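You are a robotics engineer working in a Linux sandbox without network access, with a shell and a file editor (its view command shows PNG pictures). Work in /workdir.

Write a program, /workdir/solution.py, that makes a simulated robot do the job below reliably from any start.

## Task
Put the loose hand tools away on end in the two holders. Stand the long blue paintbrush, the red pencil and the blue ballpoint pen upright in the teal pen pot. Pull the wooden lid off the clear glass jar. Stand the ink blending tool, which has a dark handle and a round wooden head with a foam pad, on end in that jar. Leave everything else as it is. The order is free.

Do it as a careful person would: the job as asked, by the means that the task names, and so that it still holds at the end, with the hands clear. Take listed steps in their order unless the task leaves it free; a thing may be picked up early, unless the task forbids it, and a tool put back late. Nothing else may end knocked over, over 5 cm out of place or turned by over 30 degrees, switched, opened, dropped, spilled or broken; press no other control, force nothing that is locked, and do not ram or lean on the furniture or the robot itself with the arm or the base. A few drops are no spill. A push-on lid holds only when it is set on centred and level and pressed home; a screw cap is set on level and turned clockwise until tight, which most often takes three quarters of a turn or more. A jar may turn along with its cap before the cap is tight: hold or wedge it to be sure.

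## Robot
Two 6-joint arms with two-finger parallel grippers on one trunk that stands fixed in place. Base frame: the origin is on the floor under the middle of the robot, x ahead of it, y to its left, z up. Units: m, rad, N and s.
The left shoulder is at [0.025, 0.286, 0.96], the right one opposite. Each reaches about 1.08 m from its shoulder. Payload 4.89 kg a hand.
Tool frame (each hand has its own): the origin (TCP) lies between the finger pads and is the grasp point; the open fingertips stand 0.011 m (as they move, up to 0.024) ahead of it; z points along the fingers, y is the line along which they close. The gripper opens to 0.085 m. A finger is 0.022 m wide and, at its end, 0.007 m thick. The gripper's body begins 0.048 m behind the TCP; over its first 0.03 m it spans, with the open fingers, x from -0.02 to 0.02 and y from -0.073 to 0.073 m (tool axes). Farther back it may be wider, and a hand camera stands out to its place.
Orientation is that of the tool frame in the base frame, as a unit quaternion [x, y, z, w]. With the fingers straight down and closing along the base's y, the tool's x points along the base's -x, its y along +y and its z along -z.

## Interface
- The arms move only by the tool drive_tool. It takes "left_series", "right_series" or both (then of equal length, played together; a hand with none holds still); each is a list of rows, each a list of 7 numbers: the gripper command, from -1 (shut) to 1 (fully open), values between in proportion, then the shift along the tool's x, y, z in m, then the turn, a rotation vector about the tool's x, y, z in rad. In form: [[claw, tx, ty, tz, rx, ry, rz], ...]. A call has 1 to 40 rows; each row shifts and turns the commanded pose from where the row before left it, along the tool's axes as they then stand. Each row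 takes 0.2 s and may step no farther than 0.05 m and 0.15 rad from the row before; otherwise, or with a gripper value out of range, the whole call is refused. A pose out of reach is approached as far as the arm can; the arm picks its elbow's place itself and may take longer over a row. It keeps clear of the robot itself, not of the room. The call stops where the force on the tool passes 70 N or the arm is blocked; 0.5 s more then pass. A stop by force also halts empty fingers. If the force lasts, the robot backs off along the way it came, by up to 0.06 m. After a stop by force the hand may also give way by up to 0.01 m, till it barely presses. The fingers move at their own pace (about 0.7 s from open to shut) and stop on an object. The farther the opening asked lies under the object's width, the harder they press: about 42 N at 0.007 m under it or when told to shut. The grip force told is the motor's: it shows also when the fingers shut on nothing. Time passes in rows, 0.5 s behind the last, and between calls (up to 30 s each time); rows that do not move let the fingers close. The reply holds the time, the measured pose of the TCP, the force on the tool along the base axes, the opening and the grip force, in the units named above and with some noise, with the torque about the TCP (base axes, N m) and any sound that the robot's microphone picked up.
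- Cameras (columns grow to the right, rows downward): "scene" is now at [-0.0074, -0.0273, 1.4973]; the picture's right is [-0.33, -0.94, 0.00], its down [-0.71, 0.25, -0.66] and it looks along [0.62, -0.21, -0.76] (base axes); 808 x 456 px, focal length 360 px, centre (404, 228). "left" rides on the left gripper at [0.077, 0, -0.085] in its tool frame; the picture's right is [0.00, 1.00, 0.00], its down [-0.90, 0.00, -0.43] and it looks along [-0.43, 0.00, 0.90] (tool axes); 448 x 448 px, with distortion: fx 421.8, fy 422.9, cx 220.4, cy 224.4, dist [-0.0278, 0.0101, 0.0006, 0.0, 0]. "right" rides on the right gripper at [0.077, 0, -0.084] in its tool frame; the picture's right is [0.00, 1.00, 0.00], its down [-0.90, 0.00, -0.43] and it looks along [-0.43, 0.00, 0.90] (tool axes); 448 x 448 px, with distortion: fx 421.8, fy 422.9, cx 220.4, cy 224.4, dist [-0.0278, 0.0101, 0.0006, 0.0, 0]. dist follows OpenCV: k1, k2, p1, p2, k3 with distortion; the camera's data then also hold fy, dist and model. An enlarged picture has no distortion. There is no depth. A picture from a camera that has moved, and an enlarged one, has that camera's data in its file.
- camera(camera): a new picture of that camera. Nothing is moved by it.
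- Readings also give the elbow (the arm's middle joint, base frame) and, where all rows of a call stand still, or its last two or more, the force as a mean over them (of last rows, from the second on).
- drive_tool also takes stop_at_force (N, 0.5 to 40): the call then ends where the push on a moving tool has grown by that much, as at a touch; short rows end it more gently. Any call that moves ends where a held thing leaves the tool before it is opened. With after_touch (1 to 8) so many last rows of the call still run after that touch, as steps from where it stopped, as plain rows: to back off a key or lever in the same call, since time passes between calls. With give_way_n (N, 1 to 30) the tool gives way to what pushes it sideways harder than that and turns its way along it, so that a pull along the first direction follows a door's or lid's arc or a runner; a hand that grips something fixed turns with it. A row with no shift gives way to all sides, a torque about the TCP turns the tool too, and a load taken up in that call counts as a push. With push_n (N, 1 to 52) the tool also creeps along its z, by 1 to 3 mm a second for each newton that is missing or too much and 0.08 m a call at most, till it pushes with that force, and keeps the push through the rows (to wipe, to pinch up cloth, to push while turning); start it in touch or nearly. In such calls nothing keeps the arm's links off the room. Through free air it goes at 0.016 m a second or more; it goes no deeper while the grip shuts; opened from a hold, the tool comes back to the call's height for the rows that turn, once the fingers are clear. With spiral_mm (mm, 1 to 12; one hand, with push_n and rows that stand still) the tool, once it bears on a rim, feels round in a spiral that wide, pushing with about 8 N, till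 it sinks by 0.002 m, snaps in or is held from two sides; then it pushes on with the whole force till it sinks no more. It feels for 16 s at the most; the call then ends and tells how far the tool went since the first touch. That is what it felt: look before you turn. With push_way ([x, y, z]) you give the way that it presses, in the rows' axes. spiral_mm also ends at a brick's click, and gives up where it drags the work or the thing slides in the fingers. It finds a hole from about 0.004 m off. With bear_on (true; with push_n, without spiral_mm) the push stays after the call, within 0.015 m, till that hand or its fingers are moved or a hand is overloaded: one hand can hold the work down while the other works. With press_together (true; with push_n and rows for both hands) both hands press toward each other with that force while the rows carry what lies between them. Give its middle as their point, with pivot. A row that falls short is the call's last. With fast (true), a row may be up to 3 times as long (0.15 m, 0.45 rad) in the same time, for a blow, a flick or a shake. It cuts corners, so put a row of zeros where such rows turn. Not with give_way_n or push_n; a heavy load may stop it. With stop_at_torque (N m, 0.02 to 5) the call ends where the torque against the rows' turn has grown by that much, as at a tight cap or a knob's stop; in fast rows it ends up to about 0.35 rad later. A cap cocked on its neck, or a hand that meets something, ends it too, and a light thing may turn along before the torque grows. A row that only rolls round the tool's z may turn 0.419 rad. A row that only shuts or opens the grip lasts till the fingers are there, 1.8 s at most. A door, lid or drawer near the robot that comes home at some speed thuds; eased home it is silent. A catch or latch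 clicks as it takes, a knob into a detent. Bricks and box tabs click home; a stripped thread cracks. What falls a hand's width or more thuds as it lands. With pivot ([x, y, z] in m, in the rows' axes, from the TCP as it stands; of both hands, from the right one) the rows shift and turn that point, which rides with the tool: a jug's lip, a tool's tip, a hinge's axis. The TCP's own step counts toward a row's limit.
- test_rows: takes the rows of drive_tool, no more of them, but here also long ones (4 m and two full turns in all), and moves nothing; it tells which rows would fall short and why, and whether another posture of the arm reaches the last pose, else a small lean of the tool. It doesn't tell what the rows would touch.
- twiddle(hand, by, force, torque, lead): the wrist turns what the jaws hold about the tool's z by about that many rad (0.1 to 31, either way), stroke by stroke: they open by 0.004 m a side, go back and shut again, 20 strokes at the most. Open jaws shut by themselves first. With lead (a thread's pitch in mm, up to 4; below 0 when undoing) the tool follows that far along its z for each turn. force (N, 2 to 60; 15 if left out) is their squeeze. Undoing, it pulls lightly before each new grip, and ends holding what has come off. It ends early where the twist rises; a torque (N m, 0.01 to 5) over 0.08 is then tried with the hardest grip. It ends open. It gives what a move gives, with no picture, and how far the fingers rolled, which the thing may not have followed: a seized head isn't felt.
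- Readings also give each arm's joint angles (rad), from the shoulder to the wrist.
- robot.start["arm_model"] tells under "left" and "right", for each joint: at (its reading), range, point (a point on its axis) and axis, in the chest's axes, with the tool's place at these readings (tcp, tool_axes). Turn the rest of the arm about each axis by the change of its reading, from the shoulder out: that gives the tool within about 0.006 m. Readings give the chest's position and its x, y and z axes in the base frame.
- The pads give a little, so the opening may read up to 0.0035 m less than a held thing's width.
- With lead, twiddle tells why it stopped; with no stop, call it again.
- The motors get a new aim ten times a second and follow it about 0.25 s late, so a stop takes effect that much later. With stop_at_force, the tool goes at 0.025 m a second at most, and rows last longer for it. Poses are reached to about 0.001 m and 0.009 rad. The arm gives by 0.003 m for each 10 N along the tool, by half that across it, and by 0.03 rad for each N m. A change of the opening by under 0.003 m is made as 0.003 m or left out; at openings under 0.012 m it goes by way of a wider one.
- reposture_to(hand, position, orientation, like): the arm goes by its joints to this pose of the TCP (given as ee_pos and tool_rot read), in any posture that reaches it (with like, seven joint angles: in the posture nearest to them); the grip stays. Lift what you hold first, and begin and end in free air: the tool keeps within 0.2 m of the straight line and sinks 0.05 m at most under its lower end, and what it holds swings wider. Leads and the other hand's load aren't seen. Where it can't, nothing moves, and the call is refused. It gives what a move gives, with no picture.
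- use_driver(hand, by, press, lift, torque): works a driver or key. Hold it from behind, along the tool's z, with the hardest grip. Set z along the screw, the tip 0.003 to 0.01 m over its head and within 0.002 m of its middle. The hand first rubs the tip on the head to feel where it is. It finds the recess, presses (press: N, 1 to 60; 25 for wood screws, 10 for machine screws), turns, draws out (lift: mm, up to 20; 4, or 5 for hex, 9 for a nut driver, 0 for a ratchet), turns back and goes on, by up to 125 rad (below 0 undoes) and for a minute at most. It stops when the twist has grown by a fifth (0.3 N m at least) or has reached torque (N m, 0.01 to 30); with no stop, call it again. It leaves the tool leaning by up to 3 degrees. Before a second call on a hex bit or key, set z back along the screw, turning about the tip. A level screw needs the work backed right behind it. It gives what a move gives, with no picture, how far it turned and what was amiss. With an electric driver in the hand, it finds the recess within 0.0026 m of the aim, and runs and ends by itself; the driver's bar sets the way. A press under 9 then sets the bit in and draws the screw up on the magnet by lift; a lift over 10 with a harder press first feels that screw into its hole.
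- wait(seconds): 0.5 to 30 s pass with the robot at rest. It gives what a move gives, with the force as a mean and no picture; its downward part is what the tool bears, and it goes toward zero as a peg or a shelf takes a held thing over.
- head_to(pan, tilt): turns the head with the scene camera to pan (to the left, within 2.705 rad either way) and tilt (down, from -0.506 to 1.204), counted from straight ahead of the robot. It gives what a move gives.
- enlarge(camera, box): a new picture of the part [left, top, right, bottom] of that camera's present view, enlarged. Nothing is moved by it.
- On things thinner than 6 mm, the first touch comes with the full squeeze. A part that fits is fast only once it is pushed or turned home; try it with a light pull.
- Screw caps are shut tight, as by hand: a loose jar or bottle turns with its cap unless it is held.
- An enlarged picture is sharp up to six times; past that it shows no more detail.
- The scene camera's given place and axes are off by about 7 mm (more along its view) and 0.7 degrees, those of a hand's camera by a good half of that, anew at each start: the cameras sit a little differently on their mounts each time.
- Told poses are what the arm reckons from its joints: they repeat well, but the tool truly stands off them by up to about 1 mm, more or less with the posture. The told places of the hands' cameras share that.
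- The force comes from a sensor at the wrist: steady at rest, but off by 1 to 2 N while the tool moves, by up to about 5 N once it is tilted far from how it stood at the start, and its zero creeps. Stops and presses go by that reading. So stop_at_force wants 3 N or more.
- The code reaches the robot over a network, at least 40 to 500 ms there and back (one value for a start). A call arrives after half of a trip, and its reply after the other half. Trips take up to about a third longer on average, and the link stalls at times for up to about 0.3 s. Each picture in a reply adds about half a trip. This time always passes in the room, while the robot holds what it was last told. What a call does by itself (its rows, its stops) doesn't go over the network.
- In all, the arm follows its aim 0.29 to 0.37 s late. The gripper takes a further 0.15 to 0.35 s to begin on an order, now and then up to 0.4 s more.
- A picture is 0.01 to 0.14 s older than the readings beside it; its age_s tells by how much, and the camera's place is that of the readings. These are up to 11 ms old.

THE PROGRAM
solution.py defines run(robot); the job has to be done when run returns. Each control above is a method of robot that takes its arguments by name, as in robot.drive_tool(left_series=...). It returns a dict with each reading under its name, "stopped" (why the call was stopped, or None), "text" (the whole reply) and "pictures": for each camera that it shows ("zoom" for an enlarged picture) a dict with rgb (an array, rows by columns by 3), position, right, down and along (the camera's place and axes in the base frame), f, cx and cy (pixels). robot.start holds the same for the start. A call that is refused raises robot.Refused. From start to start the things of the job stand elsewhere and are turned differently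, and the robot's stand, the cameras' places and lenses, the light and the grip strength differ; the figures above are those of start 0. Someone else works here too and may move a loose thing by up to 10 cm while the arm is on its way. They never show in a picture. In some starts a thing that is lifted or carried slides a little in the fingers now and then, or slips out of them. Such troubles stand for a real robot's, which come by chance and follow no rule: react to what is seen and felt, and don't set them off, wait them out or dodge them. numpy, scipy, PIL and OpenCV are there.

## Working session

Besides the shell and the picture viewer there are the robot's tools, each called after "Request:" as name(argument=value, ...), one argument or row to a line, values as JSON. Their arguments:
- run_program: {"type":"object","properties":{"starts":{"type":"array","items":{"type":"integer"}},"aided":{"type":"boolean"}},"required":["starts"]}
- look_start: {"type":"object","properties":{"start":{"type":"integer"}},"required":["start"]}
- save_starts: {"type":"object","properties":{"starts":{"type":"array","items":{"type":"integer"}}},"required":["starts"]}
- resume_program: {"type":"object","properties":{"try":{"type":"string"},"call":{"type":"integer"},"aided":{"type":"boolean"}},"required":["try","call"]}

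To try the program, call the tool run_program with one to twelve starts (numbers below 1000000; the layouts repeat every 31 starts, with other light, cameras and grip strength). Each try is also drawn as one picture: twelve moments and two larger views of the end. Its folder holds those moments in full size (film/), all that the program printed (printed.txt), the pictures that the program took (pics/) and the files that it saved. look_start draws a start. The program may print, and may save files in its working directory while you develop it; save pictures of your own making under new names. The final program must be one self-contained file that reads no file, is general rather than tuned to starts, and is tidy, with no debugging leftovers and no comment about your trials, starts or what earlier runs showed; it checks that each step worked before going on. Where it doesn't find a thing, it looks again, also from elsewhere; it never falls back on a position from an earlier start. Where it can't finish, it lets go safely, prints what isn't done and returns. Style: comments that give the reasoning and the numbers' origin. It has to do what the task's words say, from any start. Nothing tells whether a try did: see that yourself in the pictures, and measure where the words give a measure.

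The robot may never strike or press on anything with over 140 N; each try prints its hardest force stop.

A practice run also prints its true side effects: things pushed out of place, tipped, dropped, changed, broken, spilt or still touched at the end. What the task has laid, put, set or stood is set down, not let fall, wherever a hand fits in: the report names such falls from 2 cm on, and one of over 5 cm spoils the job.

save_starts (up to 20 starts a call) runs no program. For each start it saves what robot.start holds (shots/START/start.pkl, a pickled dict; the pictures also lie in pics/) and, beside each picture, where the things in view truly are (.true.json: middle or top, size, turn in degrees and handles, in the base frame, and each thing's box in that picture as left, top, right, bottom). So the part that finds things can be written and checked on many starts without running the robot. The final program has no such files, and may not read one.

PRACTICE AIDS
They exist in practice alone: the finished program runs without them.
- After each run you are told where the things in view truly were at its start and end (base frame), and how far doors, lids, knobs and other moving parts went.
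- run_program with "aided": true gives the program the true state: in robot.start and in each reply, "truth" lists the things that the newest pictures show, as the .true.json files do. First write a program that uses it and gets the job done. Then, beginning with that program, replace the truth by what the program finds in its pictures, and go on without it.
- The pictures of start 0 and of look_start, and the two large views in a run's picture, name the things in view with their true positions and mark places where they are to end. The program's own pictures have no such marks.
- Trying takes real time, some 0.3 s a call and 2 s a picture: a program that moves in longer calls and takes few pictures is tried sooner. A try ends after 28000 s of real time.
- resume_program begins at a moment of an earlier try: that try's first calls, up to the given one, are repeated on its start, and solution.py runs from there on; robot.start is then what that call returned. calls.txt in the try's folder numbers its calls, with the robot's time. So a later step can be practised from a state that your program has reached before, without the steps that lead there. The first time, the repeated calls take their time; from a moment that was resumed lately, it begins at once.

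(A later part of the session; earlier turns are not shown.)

```bash
cd /workdir; ls; wc -l src/*.py
```

```text
dev
pics
runs
shots
solution.py
src
src_v1
src_v2
src_v3
src_v4
src_v5
src_v6
src_v7
start0
view
    21 src/00_head.py
   106 src/10_geometry.py
   131 src/20_arm.py
   110 src/25_things.py
   342 src/30_motion.py
   426 src/40_vision.py
   402 src/50_plan.py
   330 src/60_eyes.py
   381 src/70_job.py
  2249 total
```

```bash
cd /workdir; cat src/00_head.py src/10_geometry.py src/20_arm.py src/25_things.py
```

```text
"""Put the brush, pencil and pen in the pen pot, open the jar and stand the ink tool in it."""
import contextlib
import functools
import itertools
from collections import Counter, defaultdict, namedtuple

import cv2
import numpy as np
from scipy import ndimage, sparse, spatial
from scipy.sparse.csgraph import dijkstra
from scipy.spatial.transform import Rotation, Slerp

UP = np.array([0.0, 0.0, 1.0])
HANDS = ("left", "right")
OTHER = {"left": "right", "right": "left"}


class Trouble(Exception):
    """A step did not work; the job takes stock and tries again."""


# ---------------------------------------------------------------------------------------------
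# Poses are 4 x 4 matrices in the base frame. Most helpers also take stacks of them.
# ---------------------------------------------------------------------------------------------

def unit(v):
    v = np.asarray(v, float)
    return v / np.maximum(np.linalg.norm(v, axis=-1, keepdims=True), 1e-12)


def dot(a, b):
    return np.sum(a * b, axis=-1)


def heading(angle):
    """The level unit vector at this angle from the base's x."""
    angle = np.asarray(angle, float)
    return np.stack([np.cos(angle), np.sin(angle), np.zeros_like(angle)], -1)


def angle_between(a, b):
    return np.arccos(np.clip(dot(unit(a), unit(b)), -1, 1))


def flat_distance(a, b):
    return np.linalg.norm(np.asarray(a)[..., :2] - np.asarray(b)[..., :2], axis=-1)


def make_pose(origin, y_axis, z_axis):
    origin, y, z = np.broadcast_arrays(origin, unit(y_axis), unit(z_axis))
    pose = np.zeros(origin.shape[:-1] + (4, 4))
    pose[..., :3, :] = np.stack([np.cross(y, z), y, z, origin], -1)
    pose[..., 3, 3] = 1
    return pose


def reaching(origin, azimuth, tilt=0.0, flip=1):
    """The hand with its fingers tilted from straight down toward an azimuth, closing on a level
    line. The camera is on the upper side, or with flip -1 on the lower."""
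    tilt, flip, way = np.asarray(tilt)[..., None], np.asarray(flip)[..., None], heading(azimuth)
    return make_pose(origin, flip * np.cross(way, UP), np.sin(tilt) * way - np.cos(tilt) * UP)


def azimuth_of(v):
    return np.arctan2(v[..., 1], v[..., 0])


def combinations(*choices):
    """Every combination of the choices, as one flat array for each."""
    return [grid.ravel() for grid in np.meshgrid(*choices, indexing="ij")]


def circle(count):
    return np.arange(count) * 2 * np.pi / count


def shifted(pose, by):
    by = np.asarray(by, float)
    pose = np.array(np.broadcast_to(pose, np.broadcast_shapes(pose.shape[:-2], by.shape[:-1]) + (4, 4)))
    pose[..., :3, 3] += by
    return pose


def backed(pose, distance):
    """The pose drawn back along its fingers."""
    return shifted(pose, -np.asarray(distance)[..., None] * pose[..., :3, 2])


def turned(pose, turn, about):
    """The pose turned by a rotation vector (base axes) about a point."""
    rotation = Rotation.from_rotvec(turn).as_matrix()
    motion = np.zeros(rotation.shape[:-2] + (4, 4))
    motion[..., :3, :3] = rotation
    motion[..., :3, 3] = about - np.einsum("...ij,...j->...i", rotation, about)
    motion[..., 3, 3] = 1
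    return motion @ pose


def to_base(pose, point):
    return np.einsum("...ij,...j->...i", pose[..., :3, :3], point) + pose[..., :3, 3]


def to_local(pose, point):
    return np.einsum("...ji,...j->...i", pose[..., :3, :3], point - pose[..., :3, 3])


def straight(start, end, spacing=0.01):
    """Poses on the straight way between two; 1 rad of turn counts as 0.3 m."""
    turn = Rotation.from_matrix(end[:3, :3] @ start[:3, :3].T).as_rotvec()
    shift = end[:3, 3] - start[:3, 3]
    count = int(max(np.linalg.norm(shift), 0.3 * np.linalg.norm(turn)) / spacing) + 2
    share = np.linspace(0, 1, count)[:, None]
    return shifted(turned(start, share * turn, start[:3, 3]), share * shift)


def rows_along(path):
    """The shift and the turn from each pose of a path to the next, along its own axes."""
    steps = np.linalg.inv(path[:-1]) @ path[1:]
    return np.hstack([steps[:, :3, 3], Rotation.from_matrix(steps[:, :3, :3]).as_rotvec()])


def segment_distance(points, a, b):
    span = b - a
    share = np.clip(dot(points - a, span) / max(dot(span, span), 1e-12), 0, 1)
    return np.linalg.norm(points - a - share[..., None] * span, axis=-1)


# ---------------------------------------------------------------------------------------------
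# The arms: kinematics and a body of spheres, to plan moves that keep off the room.
# ---------------------------------------------------------------------------------------------

FULL_OPENING = 0.085
PAD_HALF_WIDTH = 0.011
CAMERA_PLACE = np.array([0.077, 0, -0.085])
SQUINT = 0.365          # from the fingers' direction to the middle of the view that they leave free


def tip_ahead(opening):
    """How far the fingertips stand ahead of the TCP. They swing on links of 0.057 m, which
    gives the told 0.011 m when open and 0.024 m when shut."""
    return 0.024 - 0.057 + np.sqrt(0.057 ** 2 - (opening / 2 - 0.006) ** 2)


def gripper_spheres(opening):
    """Rows of x, y, z and radius in the tool frame. The fingers' 16 rows come first."""
    tip, half = tip_ahead(opening), opening / 2
    rows = []
    for side in (-1, 1):
        for x in (-0.0075, 0.0075):
            rows += [[x, side * (half + 0.0035), tip - back, 0.0035] for back in (0.0035, 0.015)]
        rows += [[x, side * (half + 0.007), tip - 0.03, 0.008] for x in (-0.005, 0.005)]
        rows += [[x, side * (half + 0.016), tip - 0.05, 0.014] for x in (-0.006, 0.006)]
    for side in (-1, 1):
        rows += [[0, side * (0.5 * half + 0.032), -0.062, 0.021], [0, side * 0.04, -0.088, 0.022]]
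    rows += [[0, 0, -0.078, 0.028], [0, 0, -0.105, 0.04], [0, 0, -0.135, 0.042]]
    rows += [[0.082, 0, -0.096, 0.028], [0.05, 0, -0.115, 0.018]]    # the camera and its bracket
    return np.array(rows)


FINGER_SPHERES = 16
WRIST_SPHERES = 12      # the last of an arm's spheres


class Arm:
    """One arm, in the posture family that it starts in: elbow up and wrist unflipped."""

    # Joints are kept this far inside their ranges. The elbow (third) and the wrist's bend
    # (fifth) also keep off their singular, stretched-out positions.
    JOINT_MARGIN = 0.12
    LEAST_ELBOW = 0.3
    LEAST_WRIST = 0.3
    MOST_WRIST = 2.48       # from 2.5 rad on, the controller finds the hand too near the forearm
    MOST_ROLL = 2.93        # the controller turns the last joint by up to 2.967 rad

    def __init__(self, model, chest):
        used = [0, 1, 3, 4, 5, 6]                   # the third of the seven joints is fixed
        points = np.array(model["point"])[used]
        self.side = np.sign(points[0, 1])
        self.base = points[0] + chest
        lengths = np.linalg.norm(np.diff(points, axis=0), axis=1)
        across = -self.side * np.array(model["axis"][1])
        self.shoulder_in, self.elbow_in, _, self.wrist_in = (points[1:5] - points[0]) @ across
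        self.upper = np.sqrt(lengths[1] ** 2 - (self.shoulder_in - self.elbow_in) ** 2)
        self.fore = lengths[2]
        self.link = abs((points[5] - points[4]) @ np.array(model["axis"][5]))
        self.tool = abs((np.array(model["tcp"]) - points[4]) @ np.array(model["axis"][6]))
        self.limits = np.array(model["range"])[used] + [self.JOINT_MARGIN, -self.JOINT_MARGIN]
        self.limits[2, 0] = self.LEAST_ELBOW
        self.limits[4] = self.LEAST_WRIST, self.MOST_WRIST
        self.limits[5] = -self.MOST_ROLL, self.MOST_ROLL

    def _skeleton(self, q):
        out = heading(-self.side * q[..., 0])
        left = np.cross(UP, out)
        inward = -self.side * left

        def slanted(angle):
            return np.sin(angle)[..., None] * out + np.cos(angle)[..., None] * UP

        upper = self.upper * slanted(q[..., 1])
        shoulder = self.base + self.shoulder_in * inward
        elbow = self.base + self.elbow_in * inward + upper
        wrist1 = elbow + self.fore * slanted(q[..., 1] + q[..., 2])
        wrist2 = wrist1 + (self.wrist_in - self.elbow_in) * inward
        link = slanted(q[..., 1] + q[..., 2] - q[..., 3] + np.pi / 2)
        centre = wrist2 + self.link * link
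        z = np.sin(q[..., 4, None]) * np.cross(left, link) + np.cos(q[..., 4, None]) * inward
        x = -np.cos(q[..., 5, None]) * link + self.side * np.sin(q[..., 5, None]) * np.cross(z, link)
        # Each link as a capsule: its two ends, its radius and how many spheres stand for it.
        capsules = [(shoulder, shoulder + upper, 0.062, 6),
                    (shoulder + upper, elbow, 0.065, 3),
                    (elbow, wrist1, 0.046, 9),
                    (wrist1 - 0.015 * inward, wrist2, 0.046, 4),
                    (wrist2 - 0.015 * link, centre, 0.046, 4),
                    (centre - 0.015 * z, centre + 0.08 * z, 0.043, 4)]
        return make_pose(centre + self.tool * z, np.cross(z, x), z), capsules

    def forward(self, q):
        return self._skeleton(q)[0]

    def inverse(self, pose):
        """Joint angles for the poses, and whether each is within reach and the limits."""
        x, z = pose[..., :3, 0], pose[..., :3, 2]
        centre = pose[..., :3, 3] - self.tool * z - self.base
        sideways = self.wrist_in / np.maximum(np.linalg.norm(centre[..., :2], axis=-1), 1e-6)
        azimuth = azimuth_of(centre) + self.side * np.arcsin(np.minimum(sideways, 1))
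        out = heading(azimuth)
        left = np.cross(UP, out)
        link = unit(np.cross(z, left))
        wrist = centre - self.link * link
        r, h = dot(wrist, out), wrist[..., 2]
        cosine = (r * r + h * h - self.upper ** 2 - self.fore ** 2) / (2 * self.upper * self.fore)
        elbow = np.arccos(np.clip(cosine, -1, 1))
        bend = np.arctan2(self.fore * np.sin(elbow), self.upper + self.fore * np.cos(elbow))
        lift = np.arctan2(r, h) - bend
        pitch = lift + elbow - np.arctan2(dot(link, out), link[..., 2]) + np.pi / 2
        lowest = self.limits[3].mean() - np.pi
        q = np.stack([-self.side * azimuth, lift, elbow, (pitch - lowest) % (2 * np.pi) + lowest,
                      np.arccos(np.clip(-self.side * dot(z, left), -1, 1)),
                      np.arctan2(self.side * dot(x, np.cross(z, link)), -dot(x, link))], -1)
        return q, (sideways < 1) & np.all((q >= self.limits[:, 0]) & (q <= self.limits[:, 1]), -1)

    def strain(self, q):
        """A cost that is 0 for easy postures and grows to 1 for each joint at its limit."""
        room = np.minimum(q - self.limits[:, 0], self.limits[:, 1] - q)
        return np.sum(np.clip(1 - room / 0.45, 0, 1) ** 2, -1)

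    def spheres(self, q, on_tool):
        """Centres and radii of the spheres that ride on the tool, and then of the links."""
        pose, capsules = self._skeleton(q)
        centres = [to_base(pose[..., None, :, :], on_tool[:, :3])]
        radii = [on_tool[:, 3]]
        for a, b, radius, count in capsules:
            centres.append(a[..., None, :] + np.linspace(0, 1, count)[:, None] * (b - a)[..., None, :])
            radii.append(np.full(count, radius))
        return np.concatenate(centres, -2), np.concatenate(radii)


# ---------------------------------------------------------------------------------------------
# The things of the job. Their sizes were measured in close pictures; no place is assumed.
# ---------------------------------------------------------------------------------------------

TABLE = 0.76            # height of the table top
CAN_RADIUS = 0.04       # of pot, jar and lid alike
BORE = 0.0365           # inner radius of pot and jar
FLOOR = 0.004           # height of their floors
HEIGHT = {"pot": 0.098, "jar": 0.094, "closed jar": 0.11, "lid": 0.026}
LID_RIM = 0.016         # the part of the lid that stands out of the jar; the rest is its plug

BLUE, RED, DARK, GREY, TEAL, LID_WOOD, NAVY, IN_VIEW = range(8)     # the layers of a picture

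# Where a tool is: the end that goes down in the holder, and the way from there to its top.
Line = namedtuple("Line", "foot axis")
# An upright cylinder on the table. A solid one has a bore below 0.
Can = namedtuple("Can", "centre height bore")


def table_grid(low, high, step):
    """Points of the table between two corners, as rows by columns."""
    x, y = np.meshgrid(np.arange(low[0], high[0], step), np.arange(low[1], high[1], step), indexing="ij")
    return np.stack([x, y, np.full(x.shape, TABLE)], -1)


def on_table(xy):
    xy = np.asarray(xy, float)[..., :2]
    return np.concatenate([xy, np.full(xy.shape[:-1] + (1,), TABLE)], -1)


def line_to_base(pose, line):
    return Line(to_base(pose, line.foot), to_base(pose, line.axis) - pose[..., :3, 3])


def line_to_local(pose, line):
    return Line(to_local(pose, line.foot), to_local(pose, line.axis + pose[..., :3, 3]))


def stands(line):
    return bool(np.all(line.axis[..., 2] > 0.7))


def part_of(lines, index):
    return Line(lines.foot[index], lines.axis[index])


class Tool:
    """A hand tool as a round body with bands of colour, given in mm from its foot.

    outline: rows of distance and radius.
    bands: rows of start, end, layer and weight, the main colour first.
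    pinches: where one hand may pick it off the table, the best place first.
    grip: where the other takes it over, far enough up to stand it in the holder.
    depth: how far behind the fingertips that point then is (the pads are 37 mm long).
    slants: the angles that it may then make with the fingers.
    slope: its angle as it lies. lean: its angle in the pot, at which its foot does not slide.
    """

    def __init__(self, name, holder, outline, bands, pinches, grip, depth=16, slants=(0.55, 0.85),
                 slope=0.0, lean=0.19):
        self.name, self.holder, self.slope, self.lean = name, holder, slope, lean
        self.outline = np.array(outline) / 1000
        self.bands = [(start / 1000, end / 1000, layer, weight) for start, end, layer, weight in bands]
        self.pinches, self.grip, self.depth = np.array(pinches) / 1000, grip / 1000, depth / 1000
        self.slants = sorted({sign * slant for slant in slants for sign in (-1, 1)})
        self.length, self.girth = self.outline.max(0)
        self.colour = bands[0][2]
        self.spare = max(0.025, self.length - self.grip)        # how far it can slide down in the grip

    def radius(self, along):
        return np.interp(along, *self.outline.T)

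    def point(self, line, along):
        return line.foot + np.asarray(along)[..., None] * line.axis

    def middle(self, line):
        return self.point(line, self.length / 2)

    def points(self, line, count=12):
        """Points along its axis; for a stack of lines, along the last axis but one."""
        return line.foot[..., None, :] + np.linspace(0, self.length, count)[:, None] * line.axis[..., None, :]

    def spheres(self, line):
        return np.column_stack([self.points(line), self.radius(np.linspace(0, self.length, 12))])

    def lying(self, middle, yaw):
        """The line of the tool at rest on the table."""
        axis = np.cos(self.slope) * heading(yaw) - np.sin(self.slope) * UP
        foot = np.asarray(middle) - self.length / 2 * axis
        foot[..., 2] = TABLE + self.girth
        return Line(foot, axis)


# The ink tool stands on its foam. It is shorter than the jar, so only fingers that come from above
# can put it in, and a deeper grip would bring their knuckles onto the rim. It lies on its head and
# the bulb of its handle, hence the slope.
INK = Tool("ink blending tool", "jar", [(0, 16), (27, 16), (29, 8), (38, 5.5), (68, 11.7), (76, 8), (79, 4)],
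           [(42, 78, BLUE, 1)], pinches=(16, 68), grip=68, depth=12, slants=(0.0, 0.15), slope=0.07)
# The pen goes in tip down, the pencil point up, and the brush bristles up, so that they are not bent.
PEN = Tool("pen", "pot", [(0, 1), (18, 4.7), (134, 4.8), (142, 3)],
           [(53, 134, BLUE, 1), (18, 53, DARK, 1), (5, 18, GREY, 0.7)], pinches=(48, 28, 66, 130), grip=122)
PENCIL = Tool("pencil", "pot", [(0, 3.5), (157, 3.8), (172, 0.5)],
              [(23, 157, RED, 1), (9, 23, GREY, 1), (0, 9, RED, 1)], pinches=(65, 35, 12, 100, 145), grip=138)
BRUSH = Tool("paintbrush", "pot", [(0, 1.6), (140, 4.5), (165, 4), (170, 3), (210, 3), (225, 1)],
             [(0, 165, BLUE, 1), (165, 196, GREY, 1)], pinches=(85, 55, 30, 140, 185), grip=155, lean=0.105)

# The brush is top-heavy and the likeliest to slide. It goes in while it has the pot to itself.
TOOLS = (INK, BRUSH, PEN, PENCIL)
```

```bash
cd /workdir; cat src/30_motion.py
```

```text
# ---------------------------------------------------------------------------------------------
# The room as the planner knows it, and the moves through it.
# ---------------------------------------------------------------------------------------------

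CLUTTER = 0.05          # the mallet, the tallest thing near the bare strip, is 0.04 m high
MOST_MOVE = 0.1         # by which someone else may move a loose thing at any time


def box_gap(beside, above):
    """The signed distance to a solid, from those to its side and to its top."""
    return np.hypot(np.maximum(beside, 0), np.maximum(above, 0)) + np.minimum(np.maximum(beside, above), 0)


class Room:
    """The table and what stands or lies on it."""

    def __init__(self):
        # The things of the job are on a bare strip between the table's front edge and the craft
        # things behind. Until the survey has measured both, all ahead counts as cluttered table.
        self.edge = self.back = 0.45
        self.cans = {}              # a Can for "pot", "jar" and, once it is off, "lid"
        self.tools = {}             # a Tool and its Line by name

    def inside(self, holder):
        """The names of the tools that stand in a holder."""
        if holder not in self.cans:
            return []
        return [name for name, (tool, line) in self.tools.items() if tool.holder == holder
                and stands(line) and flat_distance(line.foot, self.cans[holder].centre) < CAN_RADIUS]

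    def put_can(self, name, centre, closed=False):
        """Enter a can's place. What stands in it has moved with it."""
        for inside in self.inside(name):
            tool, line = self.tools[inside]
            self.tools[inside] = tool, Line(line.foot + on_table(centre) - self.cans[name].centre, line.axis)
        bore = -1 if closed or name == "lid" else BORE
        self.cans[name] = Can(on_table(centre), HEIGHT["closed jar" if closed else name], bore)

    def jar_is_open(self):
        return "jar" in self.cans and self.cans["jar"].bore > 0

    def top(self, name):
        """How high a can reaches with what stands in it."""
        tips = [tool.point(line, tool.length)[2] for tool, line in map(self.tools.get, self.inside(name))]
        return max([TABLE + self.cans[name].height, *tips])

    def in_doubt(self, centres, radii, names):
        """Which spheres are where one of these cans may be, if it has been moved unseen."""
        doubt = np.zeros(centres.shape[:-1], bool)
        for name in names:
            near = flat_distance(centres, self.cans[name].centre) - radii < CAN_RADIUS + MOST_MOVE
            doubt |= near & (centres[..., 2] - radii < self.top(name) + 0.01)
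        return doubt

    def ground_gap(self, centres):
        x, z = centres[..., 0], centres[..., 2] - TABLE
        return np.minimum(box_gap(self.edge - x, z), box_gap(self.back - x, z - CLUTTER))

    def things_gap(self, centres, ignore=()):
        gap = np.full(centres.shape[:-1], 1.0)
        for name, can in self.cans.items():
            if name not in ignore:
                out = flat_distance(centres, can.centre)
                beside = np.maximum(out - CAN_RADIUS, can.bore - out)
                gap = np.minimum(gap, box_gap(beside, centres[..., 2] - TABLE - can.height))
        for name, (tool, line) in self.tools.items():
            if name not in ignore:
                ends = tool.point(line, [tool.girth / 2, tool.length - tool.girth / 2])
                gap = np.minimum(gap, segment_distance(centres, *ends) - tool.girth)
        return gap

    def free_radius(self, points, ignore=()):
        """How far these points of the table are from the borders of the strip and all that is on it."""
        points = on_table(points) + 0.005 * UP
        gap = np.minimum(points[..., 0] - self.edge, self.back - points[..., 0])
        for name, can in self.cans.items():
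            if name not in ignore:
                gap = np.minimum(gap, flat_distance(points, can.centre) - CAN_RADIUS)
        return np.minimum(gap, self.things_gap(points, ignore))

    def region(self, near, reach):
        """The corners of the part within reach of a point where the job's things can be.

        That is the strip, as far to each side as the arms work, and as far behind it as someone
        may have moved them.
        """
        low, high = (self.edge - 0.01, -0.76), (self.back + MOST_MOVE, 0.5)
        near = np.clip(near[:2], low, high)
        return np.maximum(near - reach, low), np.minimum(near + reach, high)

    def spots(self, step):
        """A grid of points on the strip, as far to each side as the arms work in comfort."""
        return table_grid((self.edge + 0.05, -0.72), (self.back - 0.04, 0.46), step).reshape(-1, 3)


class Rig:
    """Both arms: their readings, what they hold, and planned moves."""

    ROW_SHIFT, ROW_TURN, MOST_ROWS = 0.045, 0.135, 40     # a tenth under drive_tool's limits
    MARGIN = 0.025                                        # kept to the room on free moves

    def __init__(self, robot, room):
        self.robot, self.room = robot, room
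        self.reading = robot.start
        chest = np.array(robot.start["chest position"])
        self.arms = {hand: Arm(robot.start["arm_model"][hand], chest) for hand in HANDS}
        self.asked = {hand: self.width(hand) for hand in HANDS}       # the opening asked for
        self.load = {hand: np.zeros((0, 4)) for hand in HANDS}        # held thing, as spheres
        self.random = np.random.default_rng(0)

    def pose(self, hand):
        pose = np.eye(4)
        pose[:3, :3] = Rotation.from_quat(self.reading[hand + "_tool_rot"]).as_matrix()
        pose[:3, 3] = self.reading[hand + "_ee_pos"]
        return pose

    def joints(self, hand):
        return np.array(self.reading[hand + "_joint angles"])[[0, 1, 3, 4, 5, 6]]

    def width(self, hand):
        return min(self.reading[hand + "_grip_width"], FULL_OPENING)

    def force(self, hand):
        return np.array(self.reading[hand + "_wrist_force"])

    def body(self, hand, q=None, loaded=True):
        """The spheres of an arm, at these joint angles or as it stands, with or without what it holds."""
        on_tool = np.vstack([gripper_spheres(self.width(hand))] + loaded * [self.load[hand]])
        return self.arms[hand].spheres(self.joints(hand) if q is None else q, on_tool)

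    def clearance(self, hand, q, opening=None, load=None, ignore=(), low=False, other=True):
        """The least gap between the arm at these joint angles and anything else.

        `low` is for poses in which the fingers and the load are meant to be at the table.
        """
        load = self.load[hand] if load is None else load
        gripper = gripper_spheres(self.width(hand) if opening is None else opening)
        centres, radii = self.arms[hand].spheres(q, np.vstack([load, gripper]))
        first = len(load) + FINGER_SPHERES if low else 0
        gap = np.min(self.room.things_gap(centres, ignore) - radii, -1)
        gap = np.minimum(gap, (self.room.ground_gap(centres) - radii)[..., first:].min(-1))
        # The head lies within 0.2 m of the base's z, and the shoulders' beam reaches 0.17 m ahead.
        # Only the upper arm comes nearer. The hand has no business under the table top either.
        beam = box_gap(centres[..., 0] - 0.17, centres[..., 2] - 1.0)
        trunk = np.minimum(np.linalg.norm(centres[..., :2], axis=-1) - 0.2, beam) - radii
        on_tool = len(load) + len(gripper)
        gap = np.minimum(gap, np.minimum(trunk[..., :on_tool].min(-1), trunk[..., -WRIST_SPHERES:].min(-1)))
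        gap = np.minimum(gap, centres[..., :on_tool, 2].min(-1) - TABLE + 0.02)
        if other:
            gap = np.minimum(gap, spheres_gap(centres, radii, *self.body(OTHER[hand])))
        return gap

    def assess(self, hand, poses, **how):
        """Joint angles and clearance for poses; the clearance is -1 where out of reach."""
        q, reachable = self.arms[hand].inverse(poses)
        gap = np.full(reachable.shape, -1.0)
        if reachable.any():
            gap[reachable] = self.clearance(hand, q[reachable], **how)
        return q, gap

    def series(self, hand, rows):
        """Rows of shift and turn as the robot takes them, at the opening asked for."""
        claw = float(np.clip(2 * self.asked[hand] / FULL_OPENING - 1, -1, 1))
        return {hand + "_series": [[claw] + [float(value) for value in row] for row in rows]}

    def drive(self, hand, rows, **options):
        """Play rows of shift and turn. Returns why they were stopped, if they were."""
        for first in range(0, len(rows), self.MOST_ROWS):
            series = self.series(hand, rows[first:first + self.MOST_ROWS])
            self.reading = self.robot.drive_tool(**series, **options)
            if self.reading["stopped"]:
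                return self.reading["stopped"]
        return None

    def follow(self, hand, path, pace=1.0, **options):
        """Go along a path of poses that starts where the hand is, easing in and out."""
        steps = np.linalg.norm(rows_along(path).reshape(-1, 2, 3), axis=-1) / [self.ROW_SHIFT, self.ROW_TURN]
        along = np.concatenate([[0], np.cumsum(steps.max(-1) / pace + 1e-9)])
        weights = [0.3, 0.7] + [1.0] * max(int(np.ceil(along[-1] - 2)), 0) + [0.7, 0.3]
        marks = np.minimum(np.cumsum([0] + weights) / sum(weights), 1) * along[-1]
        poses = np.tile(np.eye(4), (len(marks), 1, 1))
        poses[:, :3, 3] = np.stack([np.interp(marks, along, column) for column in path[:, :3, 3].T], -1)
        poses[:, :3, :3] = Slerp(along, Rotation.from_matrix(path[:, :3, :3]))(marks).as_matrix()
        return self.drive(hand, rows_along(poses), **options)

    def line(self, hand, goal, pace=1.0, **options):
        return self.follow(hand, straight(self.pose(hand), goal), pace, **options)

    def glide(self, hand, goal, pace=0.3):
        """Go straight to a pose where nothing should be in the way."""
        stopped = self.line(hand, goal, pace)
        if stopped:
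            raise Trouble(f"the {hand} arm was stopped: {stopped}")

    def feel(self, hand, goal, last):
        """Go straight toward a pose, creeping over the last stretch. Tells if a touch stopped it.

        The force reading is 2 N off in motion, so 5 N is the least that is surely a touch. A
        stop comes 0.35 s late, which at this creep is 0.002 m.
        """
        way = goal[:3, 3] - self.pose(hand)[:3, 3]
        near = shifted(goal, -last * unit(way))
        if np.linalg.norm(way) > last + 0.003 and self.line(hand, near, 0.12, stop_at_force=7):
            return True
        return bool(self.line(hand, goal, 0.025, stop_at_force=5))

    def grip(self, hand, opening):
        """Drive the fingers toward an opening and return the width that they stop at."""
        self.asked[hand] = opening
        self.drive(hand, np.zeros((2, 6)))
        return self.width(hand)

    def ways(self, hand, start, goal, slides, cans):
        """Paths of joint angles that keep clear, the best first.

        They do so too with the load shifted in the hand by any of `slides`. The best are simple,
        and go little sideways where one of `cans` may have been moved to: the wrist would not
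        feel that it pushes one along.
        """
        arm = self.arms[hand]
        loads = [self.load[hand] + np.append(slide, 0) for slide in [np.zeros(3), *slides]]

        def gaps(q):
            return np.stack([self.clearance(hand, q, load=load) for load in loads], -1)

        ends, at_ends = arm.forward(np.array([start, goal])), gaps(np.array([start, goal]))

        def through(*corners):
            return np.vstack([np.linspace(a, b, int(np.abs(b - a).max() / 0.025) + 2)[:-1]
                              for a, b in zip(corners, corners[1:])] + [corners[-1]])

        def clear(*corners, over_table=True):
            q = through(*corners)
            path = arm.forward(q)
            # A load stays over the table if it can, so that a slip does not lose it.
            if len(self.load[hand]) and over_table:
                ahead = to_base(path, self.load[hand][:, :3].mean(0))[:, 0]
                at_least = min(self.room.edge + 0.04, *to_base(ends, self.load[hand][:, :3].mean(0))[:, 0])
                if ahead.min() < at_least - 0.005:
                    return False
            # Close to its ends a path may be as tight as they are.
            gone = np.linalg.norm(path[:, None, :3, 3] - ends[:, :3, 3], axis=-1)
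            need = np.minimum(self.MARGIN, np.min(at_ends + 0.15 * gone[..., None], axis=1)) - 0.003
            return np.all(gaps(q) >= need)

        def raised(q, by):
            pose = arm.forward(q)
            inward = unit((arm.base - pose[:3, 3]) * [1, 1, 0])
            vias, reachable = arm.inverse(shifted(pose, by * UP + np.outer([0, 0.05, 0.12], inward)))
            return list(vias[reachable][:1])

        def sweep(vias):
            centres, radii = self.body(hand, through(start, *vias, goal))
            steps = flat_distance(centres[1:], centres[:-1]) * self.room.in_doubt(centres[1:], radii, cans)
            return steps.max(-1).sum() // 0.02          # a push of under 0.02 m does no harm

        simple = [[]]
        for by in (0.05, 0.1, 0.16, 0.24):
            first, last = raised(start, by), raised(goal, by)
            simple += [raised((start + goal) / 2, by), first, last, first + last]
        simple.sort(key=sweep)
        yield from (through(start, *vias, goal) for vias in simple if clear(start, *vias, goal))

        # Else a tree of clear ways grows from either end, toward chance postures, until they meet.
        trees = [[start]], [[goal]]
        for attempt in range(1500):
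            own, other = trees[attempt % 2], trees[1 - attempt % 2]
            target = start + self.random.random() * (goal - start)
            target += self.random.normal(0, 0.3 + attempt / 1500, 6)
            branch = min(own, key=lambda branch: np.linalg.norm(branch[-1] - target))
            node = branch[-1] + self.random.uniform(0.05, 0.6) * unit(target - branch[-1])
            node = np.clip(node, *arm.limits.T)
            check = functools.partial(clear, over_table=attempt < 700)
            if not check(branch[-1], node):
                continue
            own.append(branch + [node])
            meeting = min(other, key=lambda branch: np.linalg.norm(branch[-1] - node))
            if check(node, meeting[-1]):
                corners = (own[-1] + meeting[::-1])[::1 - 2 * (attempt % 2)]
                short = [0]
                while short[-1] < len(corners) - 1:         # cut the corners that can be cut
                    short.append(next(to for to in range(len(corners) - 1, 0, -1)
                                      if to == short[-1] + 1 or check(corners[short[-1]], corners[to])))
                yield through(*(corners[index] for index in short))

    def travel(self, hand, goal, pace=1.0, slides=(), low=False):
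        """Go to a pose through free air, by the first way that the robot too finds no fault with.

        The hand comes down among the cans from above and feels its way. `low` takes the simplest
        way instead, for a load that may slip and must not fall far.
        """
        arm, cans = self.arms[hand], [] if low else list(self.room.cans)
        start, (end, reachable) = arm.inverse(self.pose(hand))[0], arm.inverse(goal)
        for q in itertools.islice(self.ways(hand, start, end, slides, cans), 12 if reachable else 0):
            path = arm.forward(q)
            marks = np.unique(np.linspace(0, len(path) - 1, self.MOST_ROWS).round().astype(int))
            verdict = self.robot.test_rows(**self.series(hand, rows_along(path[marks])))
            if "would fall short" not in verdict["text"]:
                break
        else:
            raise Trouble(f"no clear way for the {hand} arm")
        entry = np.flatnonzero(~self.room.in_doubt(*self.body(hand, q), cans).any(-1)).max(initial=0)
        # The force reading drifts by up to 5 N as the hand tilts; twice that is surely a touch.
        for part, guard in ((path[:entry + 1], {}), (path[entry:], {"stop_at_force": 10})):
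            if len(part) > 1 and (stopped := self.follow(hand, part, pace, **guard)):
                raise Trouble(f"the {hand} arm was stopped: {stopped}")
        miss = np.linalg.norm(self.pose(hand)[:3, 3] - goal[:3, 3])
        if miss > 0.02:
            raise Trouble(f"the {hand} arm fell {miss:.2f} m short")

    def park(self, hand):
        """Go to the side, where the arm is out of the head's view and the other arm's way."""
        side = self.arms[hand].side
        goal = reaching(np.array([0.53, side * 0.49, 1.1]), np.pi + side * 0.4)
        if np.abs(self.pose(hand) - goal).max() > 0.04:
            self.travel(hand, goal)

    def park_both(self):
        """The arm that is in the other's way goes first."""
        try:
            self.park("left")
        except Trouble:
            self.park("right")
            self.park("left")
        self.park("right")

    def draw_clear(self, hand):
        """Go a short straight way, up or back along the fingers, whichever keeps clearest."""
        start = self.pose(hand)
        goals = [shifted(backed(start, back), up * UP)
                 for back, up in ((0, 0.07), (0.08, 0), (0.06, 0.04), (0, 0))]
        gaps = [np.minimum(self.assess(hand, straight(start, goal))[1], 0.03) for goal in goals]
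        self.line(hand, goals[np.argmax([gap.min() + gap.mean() for gap in gaps])], 0.2)


def spheres_gap(centres, radii, other_centres, other_radii):
    """The least gap between two sets of spheres, or between those of two stacks of sets."""
    squared = (dot(centres, centres)[..., None] + dot(other_centres, other_centres)[..., None, :]
               - 2 * centres @ np.swapaxes(other_centres, -1, -2))
    return np.min(np.sqrt(np.maximum(squared, 0)) - radii[:, None] - other_radii, axis=(-1, -2))
```

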